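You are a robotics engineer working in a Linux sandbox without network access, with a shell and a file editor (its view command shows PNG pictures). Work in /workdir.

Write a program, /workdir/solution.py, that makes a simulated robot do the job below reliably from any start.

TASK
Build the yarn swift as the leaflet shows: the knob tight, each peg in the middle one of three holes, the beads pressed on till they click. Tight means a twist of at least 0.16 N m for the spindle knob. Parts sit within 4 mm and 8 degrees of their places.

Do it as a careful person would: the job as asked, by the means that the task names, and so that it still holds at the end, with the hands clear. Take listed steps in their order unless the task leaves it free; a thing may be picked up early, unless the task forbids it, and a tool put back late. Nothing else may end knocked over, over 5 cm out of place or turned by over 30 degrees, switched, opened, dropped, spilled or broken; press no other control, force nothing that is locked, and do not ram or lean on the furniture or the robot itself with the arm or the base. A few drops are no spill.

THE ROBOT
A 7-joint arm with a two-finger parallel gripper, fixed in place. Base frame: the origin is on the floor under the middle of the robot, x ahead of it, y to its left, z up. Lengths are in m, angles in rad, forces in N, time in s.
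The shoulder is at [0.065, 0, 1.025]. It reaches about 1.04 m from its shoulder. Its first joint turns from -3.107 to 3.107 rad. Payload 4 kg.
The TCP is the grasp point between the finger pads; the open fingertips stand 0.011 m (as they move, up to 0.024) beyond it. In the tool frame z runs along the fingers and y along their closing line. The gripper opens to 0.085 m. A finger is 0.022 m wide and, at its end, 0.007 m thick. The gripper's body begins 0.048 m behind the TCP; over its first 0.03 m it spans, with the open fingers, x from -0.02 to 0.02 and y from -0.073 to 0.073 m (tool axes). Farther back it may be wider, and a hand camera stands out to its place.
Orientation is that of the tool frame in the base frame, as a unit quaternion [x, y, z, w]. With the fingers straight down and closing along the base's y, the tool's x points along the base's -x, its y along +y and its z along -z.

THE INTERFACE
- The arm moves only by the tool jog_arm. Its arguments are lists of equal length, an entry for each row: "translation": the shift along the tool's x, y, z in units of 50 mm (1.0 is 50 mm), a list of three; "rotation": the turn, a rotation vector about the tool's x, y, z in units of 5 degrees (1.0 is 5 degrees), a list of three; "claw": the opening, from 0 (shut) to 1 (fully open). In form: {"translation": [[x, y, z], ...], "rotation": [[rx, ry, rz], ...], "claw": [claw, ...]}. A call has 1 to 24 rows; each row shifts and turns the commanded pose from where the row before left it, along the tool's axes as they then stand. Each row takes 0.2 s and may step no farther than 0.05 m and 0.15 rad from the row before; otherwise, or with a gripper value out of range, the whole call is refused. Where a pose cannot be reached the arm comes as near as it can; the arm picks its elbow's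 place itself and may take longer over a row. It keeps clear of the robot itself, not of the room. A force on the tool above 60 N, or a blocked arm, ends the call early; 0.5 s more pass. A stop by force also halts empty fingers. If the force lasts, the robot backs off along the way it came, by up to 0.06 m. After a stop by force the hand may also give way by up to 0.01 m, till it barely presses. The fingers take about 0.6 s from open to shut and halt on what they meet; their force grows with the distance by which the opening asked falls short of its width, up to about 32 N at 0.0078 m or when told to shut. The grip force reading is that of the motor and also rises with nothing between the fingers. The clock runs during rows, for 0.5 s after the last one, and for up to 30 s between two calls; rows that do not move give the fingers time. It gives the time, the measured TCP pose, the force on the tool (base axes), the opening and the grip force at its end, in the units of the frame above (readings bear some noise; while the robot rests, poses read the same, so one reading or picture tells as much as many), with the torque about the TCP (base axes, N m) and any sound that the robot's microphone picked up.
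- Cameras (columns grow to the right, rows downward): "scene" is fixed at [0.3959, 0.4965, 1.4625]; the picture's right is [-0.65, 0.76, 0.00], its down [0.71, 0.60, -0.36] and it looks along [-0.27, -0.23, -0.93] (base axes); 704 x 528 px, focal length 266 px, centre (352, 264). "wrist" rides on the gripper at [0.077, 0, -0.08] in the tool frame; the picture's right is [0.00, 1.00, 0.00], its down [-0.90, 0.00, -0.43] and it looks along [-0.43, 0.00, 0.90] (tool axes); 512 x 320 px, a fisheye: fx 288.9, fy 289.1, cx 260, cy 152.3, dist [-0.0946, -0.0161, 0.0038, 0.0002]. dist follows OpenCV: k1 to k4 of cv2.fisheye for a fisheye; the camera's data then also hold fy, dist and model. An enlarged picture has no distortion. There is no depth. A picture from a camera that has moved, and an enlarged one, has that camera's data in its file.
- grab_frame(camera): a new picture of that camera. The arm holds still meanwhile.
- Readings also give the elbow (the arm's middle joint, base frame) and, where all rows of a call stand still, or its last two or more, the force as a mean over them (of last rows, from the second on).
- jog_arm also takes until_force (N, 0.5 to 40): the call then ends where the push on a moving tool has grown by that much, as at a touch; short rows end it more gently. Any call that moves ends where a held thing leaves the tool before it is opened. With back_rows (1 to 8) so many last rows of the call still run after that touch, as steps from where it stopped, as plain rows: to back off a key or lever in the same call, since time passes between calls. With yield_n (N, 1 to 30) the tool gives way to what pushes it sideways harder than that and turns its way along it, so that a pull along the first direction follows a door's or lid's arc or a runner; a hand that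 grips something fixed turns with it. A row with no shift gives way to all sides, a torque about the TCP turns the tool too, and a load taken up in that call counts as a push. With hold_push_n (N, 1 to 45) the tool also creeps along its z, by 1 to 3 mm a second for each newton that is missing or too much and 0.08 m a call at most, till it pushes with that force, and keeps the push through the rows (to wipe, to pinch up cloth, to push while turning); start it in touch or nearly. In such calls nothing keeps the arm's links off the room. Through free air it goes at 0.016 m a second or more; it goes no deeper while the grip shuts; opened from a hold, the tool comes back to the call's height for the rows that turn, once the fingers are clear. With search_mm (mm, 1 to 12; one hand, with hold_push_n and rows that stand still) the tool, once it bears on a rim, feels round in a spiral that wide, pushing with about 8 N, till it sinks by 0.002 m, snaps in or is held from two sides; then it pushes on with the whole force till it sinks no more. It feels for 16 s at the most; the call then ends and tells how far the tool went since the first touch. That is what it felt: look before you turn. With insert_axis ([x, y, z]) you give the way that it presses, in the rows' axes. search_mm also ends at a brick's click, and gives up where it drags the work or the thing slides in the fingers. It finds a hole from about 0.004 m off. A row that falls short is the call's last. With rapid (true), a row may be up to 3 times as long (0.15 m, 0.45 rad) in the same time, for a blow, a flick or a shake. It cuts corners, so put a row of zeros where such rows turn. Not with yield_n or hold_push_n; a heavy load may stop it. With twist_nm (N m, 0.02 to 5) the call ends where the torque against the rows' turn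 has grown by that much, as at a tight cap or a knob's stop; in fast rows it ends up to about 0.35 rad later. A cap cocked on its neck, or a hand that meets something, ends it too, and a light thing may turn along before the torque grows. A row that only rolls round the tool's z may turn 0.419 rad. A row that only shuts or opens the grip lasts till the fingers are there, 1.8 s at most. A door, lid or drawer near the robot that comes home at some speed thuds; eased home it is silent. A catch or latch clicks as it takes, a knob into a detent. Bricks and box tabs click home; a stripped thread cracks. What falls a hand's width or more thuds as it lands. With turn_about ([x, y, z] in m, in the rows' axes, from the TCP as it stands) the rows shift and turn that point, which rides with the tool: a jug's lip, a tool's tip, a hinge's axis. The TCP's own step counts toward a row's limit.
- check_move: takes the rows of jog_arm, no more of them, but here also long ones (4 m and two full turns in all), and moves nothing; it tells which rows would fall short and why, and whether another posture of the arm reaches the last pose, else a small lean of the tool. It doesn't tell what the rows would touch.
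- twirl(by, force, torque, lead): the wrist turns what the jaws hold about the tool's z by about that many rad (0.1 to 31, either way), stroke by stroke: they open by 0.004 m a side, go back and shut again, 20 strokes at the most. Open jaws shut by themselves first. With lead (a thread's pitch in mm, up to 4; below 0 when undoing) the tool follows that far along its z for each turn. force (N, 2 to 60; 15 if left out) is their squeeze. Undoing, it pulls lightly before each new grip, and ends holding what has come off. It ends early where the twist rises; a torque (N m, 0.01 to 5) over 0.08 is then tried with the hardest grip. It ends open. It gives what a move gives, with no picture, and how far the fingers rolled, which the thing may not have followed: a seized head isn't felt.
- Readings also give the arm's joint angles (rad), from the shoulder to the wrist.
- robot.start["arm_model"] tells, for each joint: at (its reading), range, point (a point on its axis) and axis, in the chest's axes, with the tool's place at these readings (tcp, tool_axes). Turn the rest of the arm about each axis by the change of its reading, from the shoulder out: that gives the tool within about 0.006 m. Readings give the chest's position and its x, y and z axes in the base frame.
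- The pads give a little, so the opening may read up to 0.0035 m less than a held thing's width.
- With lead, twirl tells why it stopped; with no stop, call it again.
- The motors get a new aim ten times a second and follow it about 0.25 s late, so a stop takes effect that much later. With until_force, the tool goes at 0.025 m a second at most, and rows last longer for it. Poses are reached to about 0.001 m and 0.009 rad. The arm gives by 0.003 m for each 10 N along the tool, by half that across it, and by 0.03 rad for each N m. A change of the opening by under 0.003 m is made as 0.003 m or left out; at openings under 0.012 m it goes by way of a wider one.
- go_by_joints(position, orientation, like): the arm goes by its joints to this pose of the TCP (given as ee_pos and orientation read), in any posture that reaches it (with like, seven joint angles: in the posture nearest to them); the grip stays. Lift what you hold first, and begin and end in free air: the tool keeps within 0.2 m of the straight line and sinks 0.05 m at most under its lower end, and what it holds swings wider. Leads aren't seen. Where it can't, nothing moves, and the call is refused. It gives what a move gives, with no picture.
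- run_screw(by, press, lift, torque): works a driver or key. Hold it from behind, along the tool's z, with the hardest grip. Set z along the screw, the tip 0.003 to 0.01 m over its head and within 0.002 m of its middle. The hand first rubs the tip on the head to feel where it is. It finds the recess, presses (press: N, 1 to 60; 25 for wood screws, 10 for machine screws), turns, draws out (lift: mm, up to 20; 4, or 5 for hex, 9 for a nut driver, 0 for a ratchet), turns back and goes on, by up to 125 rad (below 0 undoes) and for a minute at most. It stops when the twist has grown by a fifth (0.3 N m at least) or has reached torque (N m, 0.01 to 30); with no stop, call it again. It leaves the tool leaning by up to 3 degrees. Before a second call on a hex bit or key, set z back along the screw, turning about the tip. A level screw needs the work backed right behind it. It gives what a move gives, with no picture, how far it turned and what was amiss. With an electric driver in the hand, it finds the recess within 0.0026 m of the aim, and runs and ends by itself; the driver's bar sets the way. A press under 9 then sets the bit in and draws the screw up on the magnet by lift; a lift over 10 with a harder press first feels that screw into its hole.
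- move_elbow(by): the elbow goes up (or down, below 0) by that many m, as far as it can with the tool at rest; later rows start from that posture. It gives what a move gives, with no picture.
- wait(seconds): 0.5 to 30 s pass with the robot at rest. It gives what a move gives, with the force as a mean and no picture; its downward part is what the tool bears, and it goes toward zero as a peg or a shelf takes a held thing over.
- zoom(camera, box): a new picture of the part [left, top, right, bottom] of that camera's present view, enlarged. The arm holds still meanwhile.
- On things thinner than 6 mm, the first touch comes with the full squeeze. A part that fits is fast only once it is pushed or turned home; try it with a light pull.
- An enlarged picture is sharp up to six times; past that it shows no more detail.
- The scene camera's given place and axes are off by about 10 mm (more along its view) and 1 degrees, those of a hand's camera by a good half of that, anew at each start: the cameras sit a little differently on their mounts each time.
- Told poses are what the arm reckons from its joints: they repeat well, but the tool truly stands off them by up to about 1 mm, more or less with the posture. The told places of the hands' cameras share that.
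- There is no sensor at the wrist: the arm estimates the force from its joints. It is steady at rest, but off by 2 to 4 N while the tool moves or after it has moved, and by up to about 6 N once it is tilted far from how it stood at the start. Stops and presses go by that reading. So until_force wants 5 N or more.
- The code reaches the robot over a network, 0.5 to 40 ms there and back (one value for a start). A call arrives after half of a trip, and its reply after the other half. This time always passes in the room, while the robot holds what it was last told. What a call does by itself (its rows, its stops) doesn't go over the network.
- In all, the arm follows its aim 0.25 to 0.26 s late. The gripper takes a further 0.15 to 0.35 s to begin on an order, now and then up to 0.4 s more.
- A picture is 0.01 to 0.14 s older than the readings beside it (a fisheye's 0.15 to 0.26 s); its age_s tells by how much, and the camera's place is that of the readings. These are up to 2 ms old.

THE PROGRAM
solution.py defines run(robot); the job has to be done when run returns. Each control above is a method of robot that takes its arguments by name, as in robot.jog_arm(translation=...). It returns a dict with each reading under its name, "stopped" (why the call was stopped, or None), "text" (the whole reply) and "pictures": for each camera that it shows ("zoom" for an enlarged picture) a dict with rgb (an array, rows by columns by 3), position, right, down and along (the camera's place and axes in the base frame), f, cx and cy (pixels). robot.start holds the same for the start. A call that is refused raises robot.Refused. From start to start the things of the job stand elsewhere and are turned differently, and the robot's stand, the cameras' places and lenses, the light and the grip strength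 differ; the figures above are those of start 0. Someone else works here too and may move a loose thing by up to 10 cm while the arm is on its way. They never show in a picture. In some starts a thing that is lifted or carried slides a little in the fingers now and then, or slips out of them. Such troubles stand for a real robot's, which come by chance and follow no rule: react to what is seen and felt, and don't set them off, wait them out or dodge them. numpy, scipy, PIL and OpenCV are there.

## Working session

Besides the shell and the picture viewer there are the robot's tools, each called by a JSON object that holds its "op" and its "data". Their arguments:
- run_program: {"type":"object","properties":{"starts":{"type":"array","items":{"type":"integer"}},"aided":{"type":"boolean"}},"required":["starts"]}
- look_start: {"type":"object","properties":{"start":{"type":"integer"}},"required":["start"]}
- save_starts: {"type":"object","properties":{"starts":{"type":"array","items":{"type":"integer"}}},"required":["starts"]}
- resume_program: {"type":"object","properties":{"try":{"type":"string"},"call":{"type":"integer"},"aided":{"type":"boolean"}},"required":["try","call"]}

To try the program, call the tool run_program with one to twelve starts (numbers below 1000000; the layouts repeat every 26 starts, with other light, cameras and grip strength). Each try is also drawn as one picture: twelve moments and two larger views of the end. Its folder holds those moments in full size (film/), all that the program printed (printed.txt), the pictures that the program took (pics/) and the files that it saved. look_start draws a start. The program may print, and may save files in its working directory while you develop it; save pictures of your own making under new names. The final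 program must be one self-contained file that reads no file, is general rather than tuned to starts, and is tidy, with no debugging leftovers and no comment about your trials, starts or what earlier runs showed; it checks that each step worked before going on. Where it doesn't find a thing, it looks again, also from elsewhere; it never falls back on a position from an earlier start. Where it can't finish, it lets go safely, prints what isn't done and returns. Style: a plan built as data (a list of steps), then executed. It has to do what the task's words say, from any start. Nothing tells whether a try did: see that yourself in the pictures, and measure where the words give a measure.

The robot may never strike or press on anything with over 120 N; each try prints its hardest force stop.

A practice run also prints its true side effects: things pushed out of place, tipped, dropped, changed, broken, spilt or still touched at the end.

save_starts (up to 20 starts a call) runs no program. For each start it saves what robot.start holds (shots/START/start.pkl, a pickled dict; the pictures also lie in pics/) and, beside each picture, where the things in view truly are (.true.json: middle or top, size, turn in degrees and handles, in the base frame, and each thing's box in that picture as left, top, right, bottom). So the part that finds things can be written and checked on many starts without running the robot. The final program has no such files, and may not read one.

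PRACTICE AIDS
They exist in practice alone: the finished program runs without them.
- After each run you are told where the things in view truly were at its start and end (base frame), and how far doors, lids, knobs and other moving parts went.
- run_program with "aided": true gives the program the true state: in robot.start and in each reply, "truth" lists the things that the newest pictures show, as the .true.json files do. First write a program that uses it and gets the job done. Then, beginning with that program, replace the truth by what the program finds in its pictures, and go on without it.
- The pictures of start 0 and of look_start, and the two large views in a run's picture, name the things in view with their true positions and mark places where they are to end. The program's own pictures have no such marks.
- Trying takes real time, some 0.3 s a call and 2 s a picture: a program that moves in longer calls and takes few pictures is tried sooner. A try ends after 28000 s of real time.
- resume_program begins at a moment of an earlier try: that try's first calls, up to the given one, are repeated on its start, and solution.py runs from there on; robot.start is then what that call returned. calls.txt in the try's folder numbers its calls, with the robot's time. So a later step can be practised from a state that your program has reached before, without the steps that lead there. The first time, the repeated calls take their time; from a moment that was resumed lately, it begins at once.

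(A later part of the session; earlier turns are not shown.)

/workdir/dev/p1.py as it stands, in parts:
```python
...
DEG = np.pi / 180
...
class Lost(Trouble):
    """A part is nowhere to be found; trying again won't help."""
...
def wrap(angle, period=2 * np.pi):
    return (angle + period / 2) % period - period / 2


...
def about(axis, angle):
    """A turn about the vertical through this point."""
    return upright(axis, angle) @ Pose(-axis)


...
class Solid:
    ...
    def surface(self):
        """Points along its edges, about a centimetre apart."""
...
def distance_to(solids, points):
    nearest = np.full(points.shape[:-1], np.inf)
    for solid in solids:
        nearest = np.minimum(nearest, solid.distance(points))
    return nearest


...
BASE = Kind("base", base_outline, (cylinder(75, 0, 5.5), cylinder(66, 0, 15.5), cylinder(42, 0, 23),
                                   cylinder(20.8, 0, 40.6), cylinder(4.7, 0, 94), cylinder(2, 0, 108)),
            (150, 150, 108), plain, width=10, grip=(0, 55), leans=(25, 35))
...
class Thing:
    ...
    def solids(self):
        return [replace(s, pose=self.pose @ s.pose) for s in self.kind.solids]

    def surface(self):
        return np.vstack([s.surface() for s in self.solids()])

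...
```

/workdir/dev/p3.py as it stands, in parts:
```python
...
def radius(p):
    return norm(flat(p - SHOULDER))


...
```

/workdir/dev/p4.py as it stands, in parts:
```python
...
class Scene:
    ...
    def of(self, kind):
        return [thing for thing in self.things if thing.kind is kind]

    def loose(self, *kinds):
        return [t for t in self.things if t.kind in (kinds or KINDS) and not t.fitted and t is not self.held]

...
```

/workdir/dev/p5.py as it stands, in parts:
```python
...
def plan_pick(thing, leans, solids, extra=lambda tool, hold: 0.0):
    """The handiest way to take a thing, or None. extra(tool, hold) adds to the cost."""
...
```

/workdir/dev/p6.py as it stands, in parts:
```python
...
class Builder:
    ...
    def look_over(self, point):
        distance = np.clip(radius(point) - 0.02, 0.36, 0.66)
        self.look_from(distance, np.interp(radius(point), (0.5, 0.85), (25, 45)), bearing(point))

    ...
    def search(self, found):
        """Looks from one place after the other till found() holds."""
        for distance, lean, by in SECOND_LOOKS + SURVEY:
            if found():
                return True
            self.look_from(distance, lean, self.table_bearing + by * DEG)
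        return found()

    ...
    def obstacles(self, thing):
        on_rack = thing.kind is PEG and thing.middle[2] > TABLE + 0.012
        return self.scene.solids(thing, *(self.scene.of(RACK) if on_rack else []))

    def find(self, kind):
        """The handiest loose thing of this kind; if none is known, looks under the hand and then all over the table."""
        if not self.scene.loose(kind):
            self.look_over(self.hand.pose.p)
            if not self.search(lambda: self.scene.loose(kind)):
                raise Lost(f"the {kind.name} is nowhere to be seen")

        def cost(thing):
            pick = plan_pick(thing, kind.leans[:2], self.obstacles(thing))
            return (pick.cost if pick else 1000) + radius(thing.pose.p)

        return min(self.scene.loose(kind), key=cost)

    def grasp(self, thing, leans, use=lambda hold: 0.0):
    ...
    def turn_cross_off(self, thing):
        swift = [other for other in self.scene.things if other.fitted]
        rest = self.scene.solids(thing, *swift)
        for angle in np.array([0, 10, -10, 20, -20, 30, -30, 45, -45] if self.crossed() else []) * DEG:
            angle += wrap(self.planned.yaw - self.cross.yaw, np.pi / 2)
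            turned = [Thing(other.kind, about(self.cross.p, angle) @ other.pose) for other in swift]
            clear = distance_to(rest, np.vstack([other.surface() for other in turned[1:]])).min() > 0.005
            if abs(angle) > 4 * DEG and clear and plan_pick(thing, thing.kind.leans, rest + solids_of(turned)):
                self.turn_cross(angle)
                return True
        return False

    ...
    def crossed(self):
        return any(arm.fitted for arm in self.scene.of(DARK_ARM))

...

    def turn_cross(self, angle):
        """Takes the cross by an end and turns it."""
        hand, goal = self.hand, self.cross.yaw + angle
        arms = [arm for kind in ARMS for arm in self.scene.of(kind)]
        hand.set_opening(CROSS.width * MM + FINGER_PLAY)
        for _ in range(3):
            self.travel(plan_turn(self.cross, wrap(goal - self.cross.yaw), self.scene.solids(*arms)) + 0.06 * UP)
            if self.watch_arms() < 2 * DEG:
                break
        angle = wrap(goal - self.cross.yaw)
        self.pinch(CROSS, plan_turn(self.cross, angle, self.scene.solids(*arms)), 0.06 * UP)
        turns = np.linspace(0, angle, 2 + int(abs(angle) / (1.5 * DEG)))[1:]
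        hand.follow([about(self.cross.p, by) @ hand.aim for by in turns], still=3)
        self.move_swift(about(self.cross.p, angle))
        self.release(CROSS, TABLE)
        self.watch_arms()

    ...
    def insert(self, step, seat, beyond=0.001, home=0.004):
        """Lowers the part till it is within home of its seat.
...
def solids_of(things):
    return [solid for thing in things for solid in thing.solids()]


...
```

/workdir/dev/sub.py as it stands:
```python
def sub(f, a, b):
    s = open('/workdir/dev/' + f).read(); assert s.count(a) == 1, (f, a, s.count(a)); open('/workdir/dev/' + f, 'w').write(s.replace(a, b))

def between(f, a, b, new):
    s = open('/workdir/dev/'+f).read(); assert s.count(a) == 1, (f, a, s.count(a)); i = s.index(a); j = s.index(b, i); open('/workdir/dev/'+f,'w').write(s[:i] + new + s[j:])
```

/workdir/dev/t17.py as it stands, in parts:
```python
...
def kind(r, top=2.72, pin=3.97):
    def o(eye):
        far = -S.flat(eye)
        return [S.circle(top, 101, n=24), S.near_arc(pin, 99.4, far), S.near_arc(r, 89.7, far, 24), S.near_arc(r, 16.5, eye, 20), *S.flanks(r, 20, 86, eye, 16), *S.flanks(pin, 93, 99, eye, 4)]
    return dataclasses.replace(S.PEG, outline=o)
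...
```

{"op": "run_program", "data": {"starts": [81,82,83,84,85,86,87,88,89,90,104,105]}}

```text
start 81: the program ran to its end; ended at 537 s after 418 calls; force stops 0; side effects: none; picture: runs/055_start81/film.png
truly, at the start (base frame, m): swift base middle [0.565, 0.261, 0.794], turned -53.0 degrees; ball bearing middle [0.811, 0.08, 0.745], turned -50.0 degrees; thrust washer middle [0.759, 0.139, 0.744], turned 20.0 degrees; brass collar middle [0.805, -0.022, 0.746], turned 142.0 degrees; pale arm middle [0.484, 0.159, 0.751], turned -46.0 degrees; dark arm middle [0.453, 0.101, 0.751], turned -45.0 degrees; yarn peg middle [0.665, -0.049, 0.795], turned 100.0 degrees; yarn rest disc middle [0.358, 0.423, 0.745], turned 128.0 degrees; yarn peg middle [0.714, -0.04, 0.795], turned 100.0 degrees; yarn rest disc middle [0.444, 0.33, 0.745], turned 177.0 degrees; yarn peg middle [0.674, -0.098, 0.795], turned 100.0 degrees; yarn rest disc middle [0.178, 0.4, 0.745], turned 134.0 degrees; yarn peg middle [0.723, -0.09, 0.795], turned 100.0 degrees; yarn rest disc middle [0.275, 0.372, 0.745], turned 111.0 degrees; spindle knob middle [0.627, 0.109, 0.749], turned 80.0 degrees; peg bead middle [0.503, 0.37, 0.75], turned -96.0 degrees
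truly, at the end (base frame, m): swift base middle [0.565, 0.261, 0.794], turned -53.0 degrees; brass collar middle [0.565, 0.261, 0.83], turned -134.0 degrees; pale arm middle [0.565, 0.261, 0.813], turned -6.0 degrees; dark arm middle [0.565, 0.261, 0.813], turned 83.0 degrees; yarn peg middle [0.665, -0.049, 0.795], turned 100.0 degrees; yarn rest disc middle [0.358, 0.423, 0.745], turned 128.0 degrees; yarn peg middle [0.714, -0.04, 0.795], turned 100.0 degrees; yarn rest disc middle [0.444, 0.33, 0.745], turned 177.0 degrees; yarn peg middle [0.674, -0.098, 0.795], turned 100.0 degrees; yarn rest disc middle [0.178, 0.4, 0.745], turned 134.0 degrees; yarn peg middle [0.723, -0.09, 0.795], turned 100.0 degrees; yarn rest disc middle [0.275, 0.372, 0.745], turned 111.0 degrees; spindle knob middle [0.554, 0.113, 0.749], turned 84.0 degrees; peg bead middle [0.503, 0.37, 0.75], turned -96.0 degrees; peg bead middle [0.481, 0.519, 0.75], turned 40.0 degrees; peg bead middle [0.438, 0.549, 0.75], turned -9.0 degrees
ball bearing on the spindle: the ball bearing doesn't go on
knob, screwed tight: the spindle knob isn't where it was
knob, screwed tight: the spindle knob is nowhere to be seen

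start 82: the program ran to its end; ended at 1346 s after 929 calls; force stops 0; side effects: none; picture: runs/055_start82/film.png
truly, at the start (base frame, m): swift base middle [0.517, 0.55, 0.794], turned 38.0 degrees; ball bearing middle [0.675, 0.048, 0.745], turned 83.0 degrees; thrust washer middle [0.645, 0.423, 0.744], turned -6.0 degrees; brass collar middle [0.578, 0.363, 0.746], turned 10.0 degrees; pale arm middle [0.424, 0.414, 0.751], turned -46.0 degrees; dark arm middle [0.361, 0.365, 0.751], turned -51.0 degrees; yarn peg middle [0.573, 0.146, 0.795], turned 152.0 degrees; yarn rest disc middle [0.197, 0.557, 0.745], turned -109.0 degrees; yarn peg middle [0.596, 0.19, 0.795], turned 152.0 degrees; yarn rest disc middle [0.069, 0.8, 0.745], turned -29.0 degrees; yarn peg middle [0.616, 0.122, 0.795], turned 152.0 degrees; yarn rest disc middle [0.322, 0.639, 0.745], turned -107.0 degrees; yarn peg middle [0.64, 0.166, 0.795], turned 152.0 degrees; yarn rest disc middle [0.415, 0.688, 0.745], turned 166.0 degrees; spindle knob middle [0.717, 0.32, 0.749], turned 150.0 degrees; peg bead middle [0.377, 0.605, 0.75], turned -36.0 degrees
truly, at the end (base frame, m): swift base middle [0.516, 0.489, 0.794], turned 37.0 degrees; thrust washer middle [0.516, 0.489, 0.797], turned 10.0 degrees; brass collar middle [0.516, 0.49, 0.83], turned -92.0 degrees; pale arm middle [0.516, 0.49, 0.813], turned -180.0 degrees; dark arm middle [0.516, 0.49, 0.813], turned -90.0 degrees; yarn peg middle [0.655, 0.49, 0.857], turned 151.0 degrees; yarn rest disc middle [0.656, 0.491, 0.829], turned -164.0 degrees; yarn peg middle [0.515, 0.63, 0.857], turned -146.0 degrees; yarn rest disc middle [0.516, 0.351, 0.829], turned -118.0 degrees; yarn peg middle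 [0.376, 0.49, 0.857], turned -133.0 degrees; yarn rest disc middle [0.515, 0.629, 0.829], turned -75.0 degrees; yarn peg middle [0.517, 0.35, 0.857], turned 136.0 degrees; yarn rest disc middle [0.376, 0.49, 0.829], turned -164.0 degrees; spindle knob middle [0.516, 0.489, 0.846], turned 175.0 degrees; peg bead middle [0.517, 0.35, 0.909], turned -80.0 degrees; peg bead middle [0.655, 0.49, 0.909], turned -60.0 degrees
make room round the base: the base isn't where it was
The yarn swift is built.

start 83: the program ran to its end; ended at 1486 s after 1011 calls; force stops 0; side effects: none; picture: runs/055_start83/film.png
truly, at the start (base frame, m): swift base middle [0.51, 0.534, 0.794], turned -38.0 degrees; ball bearing middle [0.674, -0.004, 0.745], turned -46.0 degrees; thrust washer middle [0.646, 0.362, 0.744], turned -140.0 degrees; brass collar middle [0.4, 0.376, 0.746], turned -79.0 degrees; pale arm middle [0.38, 0.291, 0.751], turned -46.0 degrees; dark arm middle [0.267, 0.281, 0.751], turned -47.0 degrees; yarn peg middle [0.626, 0.109, 0.795], turned 165.0 degrees; yarn rest disc middle [0.057, 0.69, 0.745], turned 163.0 degrees; yarn peg middle [0.639, 0.157, 0.795], turned 165.0 degrees; yarn rest disc middle [0.032, 0.577, 0.745], turned 176.0 degrees; yarn peg middle [0.675, 0.096, 0.795], turned 165.0 degrees; yarn rest disc middle [0.195, 0.742, 0.745], turned -173.0 degrees; yarn peg middle [0.688, 0.144, 0.795], turned 165.0 degrees; yarn rest disc middle [0.353, 0.506, 0.745], turned -141.0 degrees; spindle knob middle [0.591, 0.399, 0.749], turned 32.0 degrees; peg bead middle [0.471, 0.41, 0.75], turned 5.0 degrees
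truly, at the end (base frame, m): swift base middle [0.475, 0.517, 0.794], turned -37.0 degrees; thrust washer middle [0.475, 0.518, 0.797], turned -114.0 degrees; brass collar middle [0.475, 0.518, 0.83], turned -67.0 degrees; pale arm middle [0.475, 0.517, 0.813], turned -3.0 degrees; dark arm middle [0.475, 0.517, 0.813], turned -93.0 degrees; yarn peg middle [0.614, 0.509, 0.857], turned -123.0 degrees; yarn rest disc middle [0.335, 0.526, 0.829], turned 161.0 degrees; yarn peg middle [0.482, 0.657, 0.857], turned -121.0 degrees; yarn rest disc middle [0.615, 0.509, 0.829], turned 172.0 degrees; yarn peg middle [0.336, 0.526, 0.857], turned -120.0 degrees; yarn rest disc middle [0.467, 0.379, 0.829], turned -163.0 degrees; yarn peg middle [0.468, 0.378, 0.857], turned -122.0 degrees; yarn rest disc middle [0.482, 0.657, 0.829], turned -99.0 degrees; spindle knob middle [0.475, 0.517, 0.846], turned 39.0 degrees; peg bead middle [0.468, 0.378, 0.909], turned 76.0 degrees; peg bead middle [0.482, 0.657, 0.909], turned 57.0 degrees
ball bearing on the spindle: the ball bearing doesn't go on
The yarn swift is built.

start 84: the program ran to its end; ended at 1460 s after 959 calls; force stops 0; side effects: none; picture: runs/055_start84/film.png
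truly, at the start (base frame, m): swift base middle [0.522, 0.51, 0.794], turned -135.0 degrees; ball bearing middle [0.734, 0.31, 0.745], turned 92.0 degrees; thrust washer middle [0.781, 0.155, 0.744], turned -133.0 degrees; brass collar middle [0.448, 0.383, 0.746], turned -68.0 degrees; pale arm middle [0.337, 0.395, 0.751], turned -47.0 degrees; dark arm middle [0.22, 0.389, 0.751], turned 136.0 degrees; yarn peg middle [0.55, 0.125, 0.795], turned 126.0 degrees; yarn rest disc middle [0.137, 0.57, 0.745], turned -86.0 degrees; yarn peg middle [0.591, 0.155, 0.795], turned 126.0 degrees; yarn rest disc middle [0.059, 0.755, 0.745], turned -108.0 degrees; yarn peg middle [0.58, 0.085, 0.795], turned 126.0 degrees; yarn rest disc middle [0.335, 0.608, 0.745], turned -57.0 degrees; yarn peg middle [0.62, 0.114, 0.795], turned 126.0 degrees; yarn rest disc middle [0.101, 0.674, 0.745], turned 174.0 degrees; spindle knob middle [0.528, 0.349, 0.749], turned 57.0 degrees; peg bead middle [0.368, 0.463, 0.75], turned -174.0 degrees
truly, at the end (base frame, m): swift base middle [0.522, 0.511, 0.794], turned -135.0 degrees; thrust washer middle [0.523, 0.511, 0.797], turned -96.0 degrees; brass collar middle [0.522, 0.511, 0.83], turned -31.0 degrees; pale arm middle [0.523, 0.511, 0.813], turned 173.0 degrees; dark arm middle [0.523, 0.511, 0.813], turned 83.0 degrees; yarn peg middle [0.661, 0.494, 0.857], turned -180.0 degrees; yarn rest disc middle [0.662, 0.494, 0.829], turned -80.0 degrees; yarn peg middle [0.384, 0.529, 0.857], turned -151.0 degrees; yarn rest disc middle [0.385, 0.529, 0.829], turned -116.0 degrees; yarn peg middle [0.541, 0.65, 0.857], turned -151.0 degrees; yarn rest disc middle [0.505, 0.373, 0.829], turned 39.0 degrees; yarn peg middle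 [0.505, 0.372, 0.857], turned -151.0 degrees; yarn rest disc middle [0.54, 0.649, 0.829], turned -177.0 degrees; spindle knob middle [0.522, 0.511, 0.846], turned 71.0 degrees; peg bead middle [0.505, 0.372, 0.909], turned -122.0 degrees; peg bead middle [0.541, 0.65, 0.909], turned 4.0 degrees
ball bearing on the spindle: the ball bearing doesn't go on
The yarn swift is built.

start 85: the program ran to its end; ended at 1450 s after 952 calls; force stops 0; side effects: none; picture: runs/055_start85/film.png
truly, at the start (base frame, m): swift base middle [0.426, 0.441, 0.794], turned 138.0 degrees; ball bearing middle [0.58, 0.309, 0.745], turned 54.0 degrees; thrust washer middle [0.753, 0.094, 0.744], turned 95.0 degrees; brass collar middle [0.495, 0.346, 0.746], turned -138.0 degrees; pale arm middle [0.249, 0.435, 0.751], turned -49.0 degrees; dark arm middle [0.26, 0.308, 0.751], turned -46.0 degrees; yarn peg middle [0.463, 0.098, 0.795], turned 148.0 degrees; yarn rest disc middle [0.212, 0.66, 0.745], turned 92.0 degrees; yarn peg middle [0.49, 0.141, 0.795], turned 148.0 degrees; yarn rest disc middle [0.315, 0.612, 0.745], turned 127.0 degrees; yarn peg middle [0.506, 0.072, 0.795], turned 148.0 degrees; yarn rest disc middle [0.015, 0.579, 0.745], turned -168.0 degrees; yarn peg middle [0.532, 0.114, 0.795], turned 148.0 degrees; yarn rest disc middle [0.064, 0.636, 0.745], turned 136.0 degrees; spindle knob middle [0.655, 0.255, 0.749], turned 33.0 degrees; peg bead middle [0.349, 0.534, 0.75], turned 115.0 degrees
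truly, at the end (base frame, m): swift base middle [0.426, 0.441, 0.794], turned 138.0 degrees; brass collar middle [0.426, 0.442, 0.83], turned 178.0 degrees; pale arm middle [0.426, 0.441, 0.813], turned 166.0 degrees; dark arm middle [0.426, 0.442, 0.813], turned 76.0 degrees; yarn peg middle [0.562, 0.408, 0.857], turned -134.0 degrees; yarn rest disc middle [0.291, 0.475, 0.829], turned 91.0 degrees; yarn peg middle [0.29, 0.475, 0.857], turned -150.0 degrees; yarn rest disc middle [0.393, 0.306, 0.829], turned 151.0 degrees; yarn peg middle [0.46, 0.577, 0.857], turned -135.0 degrees; yarn rest disc middle [0.561, 0.408, 0.829], turned -179.0 degrees; yarn peg middle [0.393, 0.306, 0.857], turned -136.0 degrees; yarn rest disc middle [0.46, 0.577, 0.829], turned 137.0 degrees; spindle knob middle [0.426, 0.441, 0.846], turned 66.0 degrees; peg bead middle [0.393, 0.306, 0.909], turned -110.0 degrees; peg bead middle [0.46, 0.577, 0.909], turned 63.0 degrees; peg bead middle [0.562, 0.408, 0.909], turned 54.0 degrees
ball bearing on the spindle: the ball bearing doesn't go on
dark arm across it, notch down: the part slipped out of the fingers
The yarn swift is built.

start 86: the program ran to its end; ended at 1461 s after 968 calls; force stops 0; side effects: none; picture: runs/055_start86/film.png
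truly, at the start (base frame, m): swift base middle [0.386, 0.553, 0.794], turned -124.0 degrees; ball bearing middle [0.408, 0.291, 0.745], turned -7.0 degrees; thrust washer middle [0.639, -0.057, 0.744], turned 167.0 degrees; brass collar middle [0.447, 0.117, 0.746], turned -123.0 degrees; pale arm middle [0.609, 0.283, 0.751], turned -34.0 degrees; dark arm middle [0.209, 0.263, 0.751], turned -48.0 degrees; yarn peg middle [0.485, 0.049, 0.795], turned 129.0 degrees; yarn rest disc middle [0.199, 0.478, 0.745], turned -121.0 degrees; yarn peg middle [0.524, 0.08, 0.795], turned 129.0 degrees; yarn rest disc middle [0.109, 0.524, 0.745], turned -99.0 degrees; yarn peg middle [0.517, 0.01, 0.795], turned 129.0 degrees; yarn rest disc middle [0.141, 0.61, 0.745], turned 38.0 degrees; yarn peg middle [0.556, 0.041, 0.795], turned 129.0 degrees; yarn rest disc middle [0.028, 0.592, 0.745], turned 135.0 degrees; spindle knob middle [0.337, 0.257, 0.749], turned 76.0 degrees; peg bead middle [0.288, 0.405, 0.75], turned 69.0 degrees
truly, at the end (base frame, m): swift base middle [0.378, 0.543, 0.794], turned -125.0 degrees; brass collar middle [0.378, 0.544, 0.83], turned -47.0 degrees; pale arm middle [0.378, 0.543, 0.813], turned 0.0 degrees; dark arm middle [0.378, 0.543, 0.813], turned -90.0 degrees; yarn peg middle [0.518, 0.543, 0.857], turned -139.0 degrees; yarn rest disc middle [0.518, 0.543, 0.829], turned -90.0 degrees; yarn peg middle [0.238, 0.544, 0.857], turned -139.0 degrees; yarn rest disc middle [0.378, 0.683, 0.829], turned -84.0 degrees; yarn peg middle [0.378, 0.683, 0.857], turned -138.0 degrees; yarn rest disc middle [0.379, 0.404, 0.829], turned 98.0 degrees; yarn peg middle [0.379, 0.404, 0.857], turned -138.0 degrees; yarn rest disc middle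 [0.238, 0.544, 0.829], turned 135.0 degrees; spindle knob middle [0.378, 0.543, 0.846], turned 114.0 degrees; peg bead middle [0.518, 0.543, 0.909], turned 99.0 degrees; peg bead middle [0.379, 0.404, 0.909], turned 8.0 degrees; peg bead middle [0.378, 0.683, 0.909], turned -29.0 degrees
ball bearing on the spindle: the fingers missed the ball bearing
ball bearing on the spindle: the ball bearing has been moved
ball bearing on the spindle: the ball bearing doesn't go on
The yarn swift is built.

start 87: the program ran to its end; ended at 1548 s after 946 calls; force stops 0; side effects: none; picture: runs/055_start87/film.png
truly, at the start (base frame, m): swift base middle [0.355, 0.51, 0.794], turned 24.0 degrees; ball bearing middle [0.643, 0.162, 0.745], turned -27.0 degrees; thrust washer middle [0.567, 0.031, 0.744], turned -84.0 degrees; brass collar middle [0.619, 0.443, 0.746], turned -14.0 degrees; pale arm middle [0.269, 0.385, 0.751], turned -44.0 degrees; dark arm middle [0.23, 0.309, 0.751], turned -45.0 degrees; yarn peg middle [0.435, 0.198, 0.795], turned 138.0 degrees; yarn rest disc middle [0.14, 0.788, 0.745], turned 150.0 degrees; yarn peg middle [0.468, 0.235, 0.795], turned 138.0 degrees; yarn rest disc middle [0.209, 0.693, 0.745], turned -36.0 degrees; yarn peg middle [0.472, 0.165, 0.795], turned 138.0 degrees; yarn rest disc middle [-0.041, 0.761, 0.745], turned -156.0 degrees; yarn peg middle [0.505, 0.202, 0.795], turned 138.0 degrees; yarn rest disc middle [0.088, 0.551, 0.745], turned -38.0 degrees; spindle knob middle [0.603, 0.231, 0.749], turned -143.0 degrees; peg bead middle [0.398, 0.327, 0.75], turned 76.0 degrees
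truly, at the end (base frame, m): swift base middle [0.354, 0.51, 0.794], turned 23.0 degrees; brass collar middle [0.355, 0.511, 0.83], turned 3.0 degrees; pale arm middle [0.355, 0.511, 0.813], turned -162.0 degrees; dark arm middle [0.355, 0.511, 0.813], turned -72.0 degrees; yarn peg middle [0.487, 0.554, 0.857], turned 142.0 degrees; yarn rest disc middle [0.222, 0.468, 0.829], turned 169.0 degrees; yarn peg middle [0.222, 0.467, 0.857], turned -133.0 degrees; yarn rest disc middle [0.31, 0.644, 0.829], turned -5.0 degrees; yarn peg middle [0.311, 0.643, 0.857], turned -125.0 degrees; yarn rest disc middle [0.399, 0.379, 0.829], turned 118.0 degrees; yarn peg middle [0.399, 0.378, 0.857], turned 140.0 degrees; yarn rest disc middle [0.487, 0.554, 0.829], turned -94.0 degrees; spindle knob middle [0.354, 0.51, 0.846], turned -96.0 degrees; peg bead middle [0.222, 0.467, 0.909], turned 81.0 degrees; peg bead middle [0.399, 0.378, 0.909], turned 144.0 degrees; peg bead middle [0.487, 0.554, 0.909], turned 131.0 degrees
ball bearing on the spindle: the ball bearing doesn't go on
dark arm across it, notch down: the dark arm doesn't go on
dark arm across it, notch down: the dark arm doesn't go on
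The yarn swift is built.

start 88: the program ran to its end; ended at 1397 s after 932 calls; force stops 0; side effects: none; picture: runs/055_start88/film.png
truly, at the start (base frame, m): swift base middle [0.344, 0.568, 0.794], turned -40.0 degrees; ball bearing middle [0.463, 0.102, 0.745], turned 147.0 degrees; thrust washer middle [0.488, 0.319, 0.744], turned 173.0 degrees; brass collar middle [0.531, 0.443, 0.746], turned -122.0 degrees; pale arm middle [0.251, 0.424, 0.751], turned -39.0 degrees; dark arm middle [0.139, 0.406, 0.751], turned -47.0 degrees; yarn peg middle [0.492, 0.177, 0.795], turned 149.0 degrees; yarn rest disc middle [0.105, 0.678, 0.745], turned -54.0 degrees; yarn peg middle [0.518, 0.22, 0.795], turned 149.0 degrees; yarn rest disc middle [0.005, 0.645, 0.745], turned -40.0 degrees; yarn peg middle [0.535, 0.151, 0.795], turned 149.0 degrees; yarn rest disc middle [0.212, 0.614, 0.745], turned 41.0 degrees; yarn peg middle [0.561, 0.194, 0.795], turned 149.0 degrees; yarn rest disc middle [-0.104, 0.657, 0.745], turned 150.0 degrees; spindle knob middle [0.414, 0.366, 0.749], turned 26.0 degrees; peg bead middle [0.397, 0.441, 0.75], turned 141.0 degrees
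truly, at the end (base frame, m): swift base middle [0.32, 0.566, 0.794], turned -42.0 degrees; brass collar middle [0.32, 0.566, 0.83], turned -109.0 degrees; pale arm middle [0.32, 0.566, 0.813], turned -170.0 degrees; dark arm middle [0.32, 0.566, 0.813], turned -80.0 degrees; yarn peg middle [0.457, 0.59, 0.857], turned 144.0 degrees; yarn rest disc middle [0.296, 0.704, 0.829], turned -27.0 degrees; yarn peg middle [0.182, 0.542, 0.857], turned -126.0 degrees; yarn rest disc middle [0.458, 0.59, 0.829], turned -32.0 degrees; yarn peg middle [0.296, 0.703, 0.857], turned -126.0 degrees; yarn rest disc middle [0.343, 0.429, 0.829], turned -8.0 degrees; yarn peg middle [0.344, 0.429, 0.857], turned -126.0 degrees; yarn rest disc middle [0.183, 0.542, 0.829], turned 145.0 degrees; spindle knob middle [0.32, 0.566, 0.846], turned 89.0 degrees; peg bead middle [0.344, 0.429, 0.909], turned 90.0 degrees; peg bead middle [0.182, 0.542, 0.909], turned -124.0 degrees; peg bead middle [0.457, 0.59, 0.909], turned -148.0 degrees
The yarn swift is built.

start 89: the program ran to its end; ended at 1387 s after 945 calls; force stops 0; side effects: none; picture: runs/055_start89/film.png
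truly, at the start (base frame, m): swift base middle [0.428, 0.535, 0.794], turned -132.0 degrees; ball bearing middle [0.534, 0.465, 0.745], turned -77.0 degrees; thrust washer middle [0.652, 0.206, 0.744], turned 12.0 degrees; brass collar middle [0.598, 0.292, 0.746], turned -80.0 degrees; pale arm middle [0.273, 0.406, 0.751], turned -46.0 degrees; dark arm middle [0.242, 0.322, 0.751], turned -49.0 degrees; yarn peg middle [0.507, 0.103, 0.795], turned 129.0 degrees; yarn rest disc middle [0.131, 0.633, 0.745], turned -168.0 degrees; yarn peg middle [0.546, 0.134, 0.795], turned 129.0 degrees; yarn rest disc middle [-0.015, 0.612, 0.745], turned 138.0 degrees; yarn peg middle [0.538, 0.064, 0.795], turned 129.0 degrees; yarn rest disc middle [-0.002, 0.753, 0.745], turned -150.0 degrees; yarn peg middle [0.577, 0.095, 0.795], turned 129.0 degrees; yarn rest disc middle [0.174, 0.812, 0.745], turned 92.0 degrees; spindle knob middle [0.456, 0.317, 0.749], turned -30.0 degrees; peg bead middle [0.312, 0.619, 0.75], turned -46.0 degrees
truly, at the end (base frame, m): swift base middle [0.429, 0.535, 0.794], turned -132.0 degrees; brass collar middle [0.429, 0.536, 0.83], turned -51.0 degrees; pale arm middle [0.429, 0.536, 0.813], turned -170.0 degrees; dark arm middle [0.429, 0.536, 0.813], turned -80.0 degrees; yarn peg middle [0.566, 0.561, 0.857], turned 143.0 degrees; yarn rest disc middle [0.566, 0.561, 0.829], turned 127.0 degrees; yarn peg middle [0.291, 0.511, 0.857], turned -145.0 degrees; yarn rest disc middle [0.404, 0.674, 0.829], turned 146.0 degrees; yarn peg middle [0.404, 0.673, 0.857], turned -124.0 degrees; yarn rest disc middle [0.454, 0.399, 0.829], turned 116.0 degrees; yarn peg middle [0.454, 0.399, 0.857], turned 142.0 degrees; yarn rest disc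 middle [0.292, 0.511, 0.829], turned 104.0 degrees; spindle knob middle [0.429, 0.535, 0.846], turned 2.0 degrees; peg bead middle [0.454, 0.399, 0.909], turned -48.0 degrees; peg bead middle [0.291, 0.511, 0.909], turned -165.0 degrees; peg bead middle [0.404, 0.673, 0.909], turned 1.0 degrees
ball bearing on the spindle: the ball bearing doesn't go on
thrust washer on the bearing: the fingers missed the thrust washer
thrust washer on the bearing: the thrust washer has been moved
The yarn swift is built.

start 90: the program ran to its end; ended at 1393 s after 934 calls; force stops 0; side effects: none; picture: runs/055_start90/film.png
truly, at the start (base frame, m): swift base middle [0.387, 0.585, 0.794], turned -53.0 degrees; ball bearing middle [0.412, 0.363, 0.745], turned -116.0 degrees; thrust washer middle [0.685, 0.307, 0.744], turned 171.0 degrees; brass collar middle [0.371, 0.422, 0.746], turned 63.0 degrees; pale arm middle [0.246, 0.406, 0.751], turned -45.0 degrees; dark arm middle [0.274, 0.284, 0.751], turned -43.0 degrees; yarn peg middle [0.581, 0.036, 0.795], turned 171.0 degrees; yarn rest disc middle [0.033, 0.648, 0.745], turned -132.0 degrees; yarn peg middle [0.589, 0.085, 0.795], turned 171.0 degrees; yarn rest disc middle [0.202, 0.739, 0.745], turned 113.0 degrees; yarn peg middle [0.63, 0.028, 0.795], turned 171.0 degrees; yarn rest disc middle [0.11, 0.628, 0.745], turned -52.0 degrees; yarn peg middle [0.639, 0.077, 0.795], turned 171.0 degrees; yarn rest disc middle [0.024, 0.545, 0.745], turned -115.0 degrees; spindle knob middle [0.564, 0.299, 0.749], turned -42.0 degrees; peg bead middle [0.303, 0.437, 0.75], turned 37.0 degrees
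truly, at the end (base frame, m): swift base middle [0.387, 0.585, 0.794], turned -54.0 degrees; thrust washer middle [0.387, 0.586, 0.797], turned -153.0 degrees; brass collar middle [0.387, 0.586, 0.83], turned 82.0 degrees; pale arm middle [0.387, 0.585, 0.813], turned 169.0 degrees; dark arm middle [0.387, 0.586, 0.813], turned -100.0 degrees; yarn peg middle [0.524, 0.56, 0.857], turned -125.0 degrees; yarn rest disc middle [0.249, 0.611, 0.829], turned -144.0 degrees; yarn peg middle [0.412, 0.723, 0.857], turned -110.0 degrees; yarn rest disc middle [0.361, 0.449, 0.829], turned 119.0 degrees; yarn peg middle [0.25, 0.611, 0.857], turned -125.0 degrees; yarn rest disc middle [0.411, 0.723, 0.829], turned -47.0 degrees; yarn peg middle [0.361, 0.448, 0.857], turned -111.0 degrees; yarn rest disc middle [0.524, 0.56, 0.829], turned -125.0 degrees; spindle knob middle [0.387, 0.585, 0.846], turned -21.0 degrees; peg bead middle [0.361, 0.448, 0.909], turned 87.0 degrees; peg bead middle [0.25, 0.611, 0.909], turned 88.0 degrees
The yarn swift is built.

start 104: the program ran to its end; ended at 1440 s after 955 calls; force stops 0; side effects: none; picture: runs/055_start104/film.png
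truly, at the start (base frame, m): swift base middle [0.361, 0.499, 0.794], turned 44.0 degrees; ball bearing middle [0.427, 0.255, 0.745], turned 151.0 degrees; thrust washer middle [0.475, 0.172, 0.744], turned 26.0 degrees; brass collar middle [0.431, 0.381, 0.746], turned -102.0 degrees; pale arm middle [0.242, 0.42, 0.751], turned -42.0 degrees; dark arm middle [0.168, 0.381, 0.751], turned -42.0 degrees; yarn peg middle [0.571, 0.198, 0.795], turned 159.0 degrees; yarn rest disc middle [0.28, 0.619, 0.745], turned 57.0 degrees; yarn peg middle [0.589, 0.245, 0.795], turned 159.0 degrees; yarn rest disc middle [0.183, 0.705, 0.745], turned -26.0 degrees; yarn peg middle [0.618, 0.18, 0.795], turned 159.0 degrees; yarn rest disc middle [0.233, 0.546, 0.745], turned 42.0 degrees; yarn peg middle [0.636, 0.227, 0.795], turned 159.0 degrees; yarn rest disc middle [0.074, 0.616, 0.745], turned -55.0 degrees; spindle knob middle [0.485, 0.331, 0.749], turned -41.0 degrees; peg bead middle [0.154, 0.608, 0.75], turned 49.0 degrees
truly, at the end (base frame, m): swift base middle [0.361, 0.499, 0.794], turned 44.0 degrees; brass collar middle [0.361, 0.5, 0.83], turned -95.0 degrees; pale arm middle [0.362, 0.5, 0.813], turned -172.0 degrees; dark arm middle [0.362, 0.5, 0.813], turned -81.0 degrees; yarn peg middle [0.5, 0.52, 0.857], turned 153.0 degrees; yarn rest disc middle [0.384, 0.362, 0.829], turned 21.0 degrees; yarn peg middle [0.223, 0.479, 0.857], turned -118.0 degrees; yarn rest disc middle [0.34, 0.638, 0.829], turned -6.0 degrees; yarn peg middle [0.34, 0.638, 0.857], turned -128.0 degrees; yarn rest disc middle [0.224, 0.48, 0.829], turned 90.0 degrees; yarn peg middle [0.384, 0.362, 0.857], turned 151.0 degrees; yarn rest disc middle [0.5, 0.52, 0.829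], turned -122.0 degrees; spindle knob middle [0.361, 0.499, 0.846], turned -34.0 degrees; peg bead middle [0.5, 0.52, 0.909], turned -17.0 degrees; peg bead middle [0.384, 0.362, 0.909], turned 131.0 degrees; peg bead middle [0.34, 0.638, 0.909], turned -89.0 degrees
ball bearing on the spindle: the ball bearing doesn't go on
The yarn swift is built.

start 105: the program ran to its end; ended at 1471 s after 978 calls; force stops 0; side effects: none; picture: runs/055_start105/film.png
truly, at the start (base frame, m): swift base middle [0.504, 0.515, 0.794], turned -47.0 degrees; ball bearing middle [0.67, 0.431, 0.745], turned -62.0 degrees; thrust washer middle [0.796, 0.108, 0.744], turned -116.0 degrees; brass collar middle [0.71, 0.258, 0.746], turned -153.0 degrees; pale arm middle [0.411, 0.383, 0.751], turned -50.0 degrees; dark arm middle [0.308, 0.359, 0.751], turned -41.0 degrees; yarn peg middle [0.547, 0.106, 0.795], turned 157.0 degrees; yarn rest disc middle [0.055, 0.641, 0.745], turned -79.0 degrees; yarn peg middle [0.566, 0.152, 0.795], turned 157.0 degrees; yarn rest disc middle [0.372, 0.676, 0.745], turned -34.0 degrees; yarn peg middle [0.593, 0.087, 0.795], turned 157.0 degrees; yarn rest disc middle [0.265, 0.845, 0.745], turned -80.0 degrees; yarn peg middle [0.612, 0.133, 0.795], turned 157.0 degrees; yarn rest disc middle [0.43, 0.627, 0.745], turned -44.0 degrees; spindle knob middle [0.619, 0.352, 0.749], turned 80.0 degrees; peg bead middle [0.356, 0.564, 0.75], turned -90.0 degrees
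truly, at the end (base frame, m): swift base middle [0.494, 0.491, 0.794], turned -42.0 degrees; brass collar middle [0.494, 0.492, 0.83], turned -116.0 degrees; pale arm middle [0.494, 0.491, 0.813], turned -176.0 degrees; dark arm middle [0.494, 0.492, 0.813], turned -86.0 degrees; yarn peg middle [0.633, 0.502, 0.857], turned 159.0 degrees; yarn rest disc middle [0.633, 0.502, 0.829], turned -179.0 degrees; yarn peg middle [0.483, 0.631, 0.857], turned -130.0 degrees; yarn rest disc middle [0.483, 0.63, 0.829], turned 0.0 degrees; yarn peg middle [0.355, 0.481, 0.857], turned -106.0 degrees; yarn rest disc middle [0.505, 0.352, 0.829], turned -160.0 degrees; yarn peg middle [0.505, 0.352, 0.857], turned 146.0 degrees; yarn rest disc middle [0.355, 0.482, 0.829], turned -23.0 degrees; spindle knob middle [0.494, 0.491, 0.846], turned 106.0 degrees; peg bead middle [0.505, 0.352, 0.909], turned -68.0 degrees; peg bead middle [0.633, 0.502, 0.909], turned -61.0 degrees; peg bead middle [0.483, 0.631, 0.909], turned -112.0 degrees
ball bearing on the spindle: the ball bearing doesn't go on
disc 1 over its peg: the part slipped out of the fingers
The yarn swift is built.
```

```bash
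cd /workdir; grep -n "^==\|^knob" runs/055_start81/log.txt | tail -5; n=$(grep -n "^== knob" runs/055_start81/log.txt | head -1 | cut -d: -f1); tail -n +$n runs/055_start81/log.txt | grep -v "^   t" | cut -c1-150 | awk '{k=$1 $2 $3; if (k!=p) print; p=k}' | head -70
```

```text
623:== brass collar on the arms  t=396
660:== knob, screwed tight  t=444
673:knob, screwed tight: the spindle knob isn't where it was
674:== knob, screwed tight  t=460
727:knob, screwed tight: the spindle knob is nowhere to be seen
== knob, screwed tight  t=444
   v64 spindle knob q0.07 n152 at [623.04 108.78  -2.99] d [-3.38  0.34 -2.99] rot [0.   0.   1.15]
knob, screwed tight: the spindle knob isn't where it was
== knob, screwed tight  t=460
   v65 spindle knob q0.41 n90 at [559.25 111.73   1.55] d [-2.81 -1.69  1.55] rot [  0.     0.   -16.78]
knob, screwed tight: the spindle knob is nowhere to be seen
Not done: knob, screwed tight; peg 1 in its middle hole; peg 2 in its middle hole; peg 3 in its middle hole; peg 4 in its middle hole; check the pegs;
```

View /workdir/runs/055_start81/film.png

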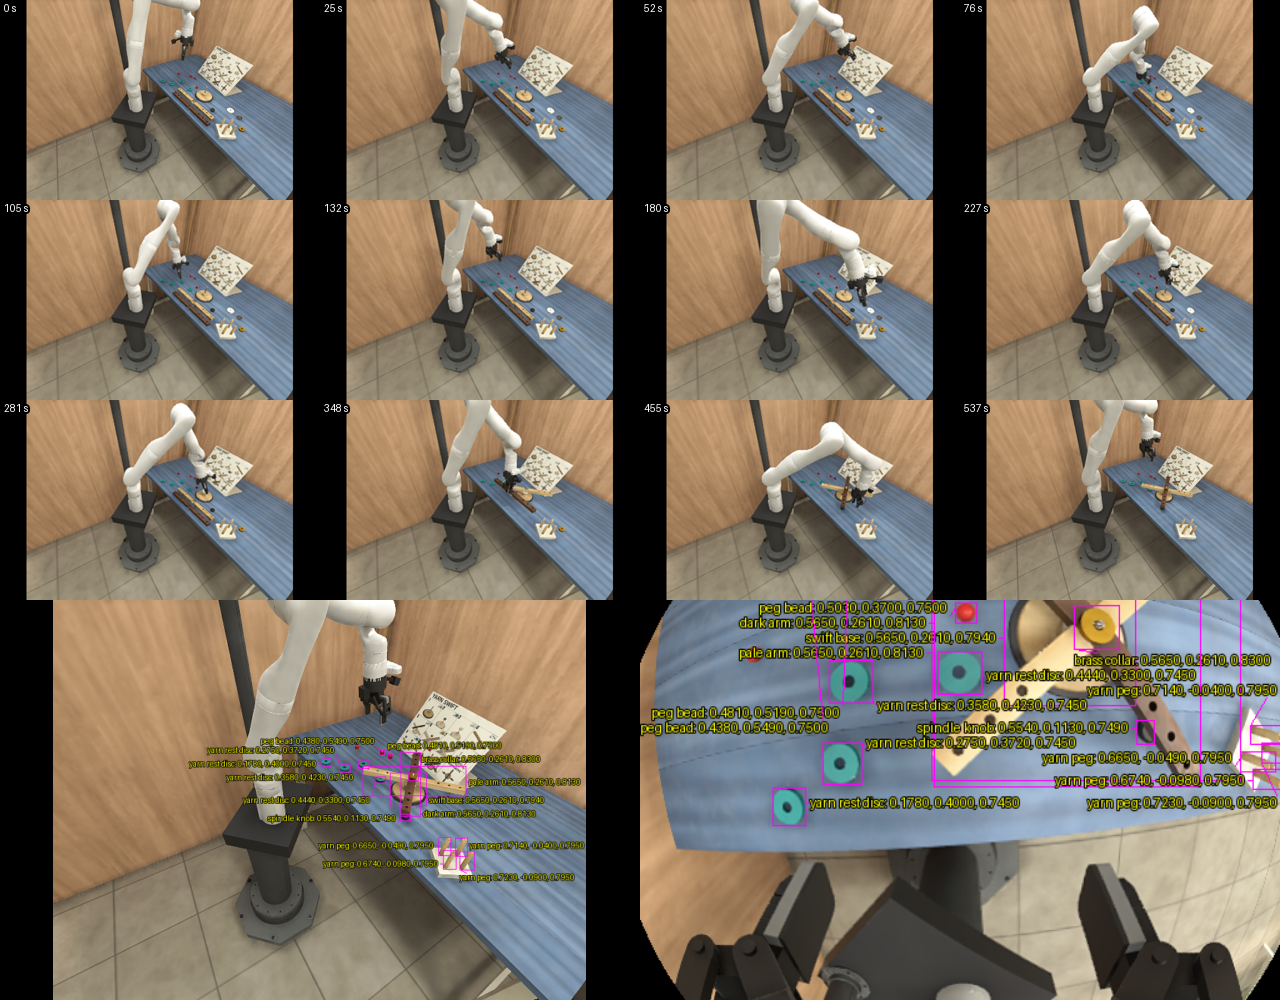

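```bash
cd /workdir; python3 - <<'E'
import sys; sys.path.insert(0,'dev')
from sub import sub, between
sub('p6.py','''        """The handiest loose thing of this kind; if none is known, looks under the hand and then all over the table."""
        if not self.scene.loose(kind):
            self.look_over(self.hand.pose.p)
            if not self.search(lambda: self.scene.loose(kind)):
                raise Lost(f"the {kind.name} is nowhere to be seen")

        def cost(thing):
            pick = plan_pick(thing, kind.leans[:2], self.obstacles(thing))
            return (pick.cost if pick else 1000) + radius(thing.pose.p)

        return min(self.scene.loose(kind), key=cost)
''','''        """The handiest loose thing of this kind; if none is known, looks all over the table and under the cross."""
        def found():
            return self.scene.loose(kind)

        def cost(thing):
            pick = plan_pick(thing, kind.leans[:2], self.obstacles(thing))
            return (pick.cost if pick else 1000) + radius(thing.pose.p)

        if not found():
            self.look_over(self.hand.pose.p)
        if not (self.search(found) or self.look_under_cross() and self.search(found)):
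            raise Lost(f"the {kind.name} is nowhere to be seen")
        return min(found(), key=cost)

    def look_under_cross(self):
        for angle, _ in self.free_turns(least=18 * DEG):
            self.turn_cross(angle)
            self.look_over(self.cross.p)
            return True
        return False
''')
sub('p6.py','''        swift = [other for other in self.scene.things if other.fitted]
        rest = self.scene.solids(thing, *swift)
        for angle in np.array([0, 10, -10, 20, -20, 30, -30, 45, -45] if self.crossed() else []) * DEG:
            angle += wrap(self.planned.yaw - self.cross.yaw, np.pi / 2)
            turned = [Thing(other.kind, about(self.cross.p, angle) @ other.pose) for other in swift]
            clear = distance_to(rest, np.vstack([other.surface() for other in turned[1:]])).min() > 0.005
            if abs(angle) > 4 * DEG and clear and plan_pick(thing, thing.kind.leans, rest + solids_of(turned)):
                self.turn_cross(angle)
''','''        rest = self.scene.solids(thing, *self.turning())
        for angle, turned in self.free_turns(least=4 * DEG):
            if plan_pick(thing, thing.kind.leans, rest + solids_of(turned)):
                self.turn_cross(angle)
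''')
sub('p6.py','''    def turn_cross(self, angle):
''','''    def turning(self):
        """The things that turn with the cross."""
        return [thing for thing in self.scene.things if thing.fitted and thing.kind is not BASE and self.crossed()]

    def free_turns(self, least):
        """The angles over least by which the cross can be turned, each with its things as they then stand."""
        things = self.turning()
        rest = self.scene.solids(*things, *self.scene.of(BASE))
        for angle in np.array([0, 10, -10, 20, -20, 30, -30, 45, -45] if things else []) * DEG:
            angle += wrap(self.planned.yaw - self.cross.yaw, np.pi / 2)
            sweep = [[Thing(thing.kind, about(self.cross.p, by) @ thing.pose) for thing in things]
                     for by in np.linspace(0, angle, 9)]
            gaps = [distance_to(rest, np.vstack([thing.surface() for thing in turned])).min() for turned in sweep]
            if abs(angle) > least and min(gaps[1:]) > min(gaps[0], 0.005):
                yield angle, sweep[-1]

    def turn_cross(self, angle):
''')
E
ls runs/055_start81 | grep state | tail -3; grep -n " 44[0-9]\.\| 45[0-9]\.\| 46[0-1]\." runs/055_start81/calls.txt | head -30; sed -n 1,200p dev/p1.py | grep -n "def distance_to" -A6
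```

```text
state_0396.pkl
state_0444.pkl
state_0460.pkl
323:323 441.2 s jog_arm
324:324 442.2 s wait
325:325 442.2 s grab_frame
326:326 443.3 s wait
327:327 443.3 s grab_frame
328:328 444.4 s wait
329:329 444.4 s zoom
330:330 447.4 s go_by_joints
331:331 448.7 s go_by_joints
332:332 450.0 s jog_arm
333:333 451.0 s wait
334:334 451.0 s grab_frame
335:335 452.2 s jog_arm
336:336 453.7 s go_by_joints
337:337 454.7 s wait
338:338 454.7 s zoom
339:339 456.6 s go_by_joints
340:340 457.8 s go_by_joints
341:341 459.1 s jog_arm
342:342 460.1 s wait
343:343 460.1 s grab_frame
344:344 461.8 s go_by_joints
132:def distance_to(solids, points):
133-    nearest = np.full(points.shape[:-1], np.inf)
134-    for solid in solids:
135-        nearest = np.minimum(nearest, solid.distance(points))
136-    return nearest
137-
138-
```

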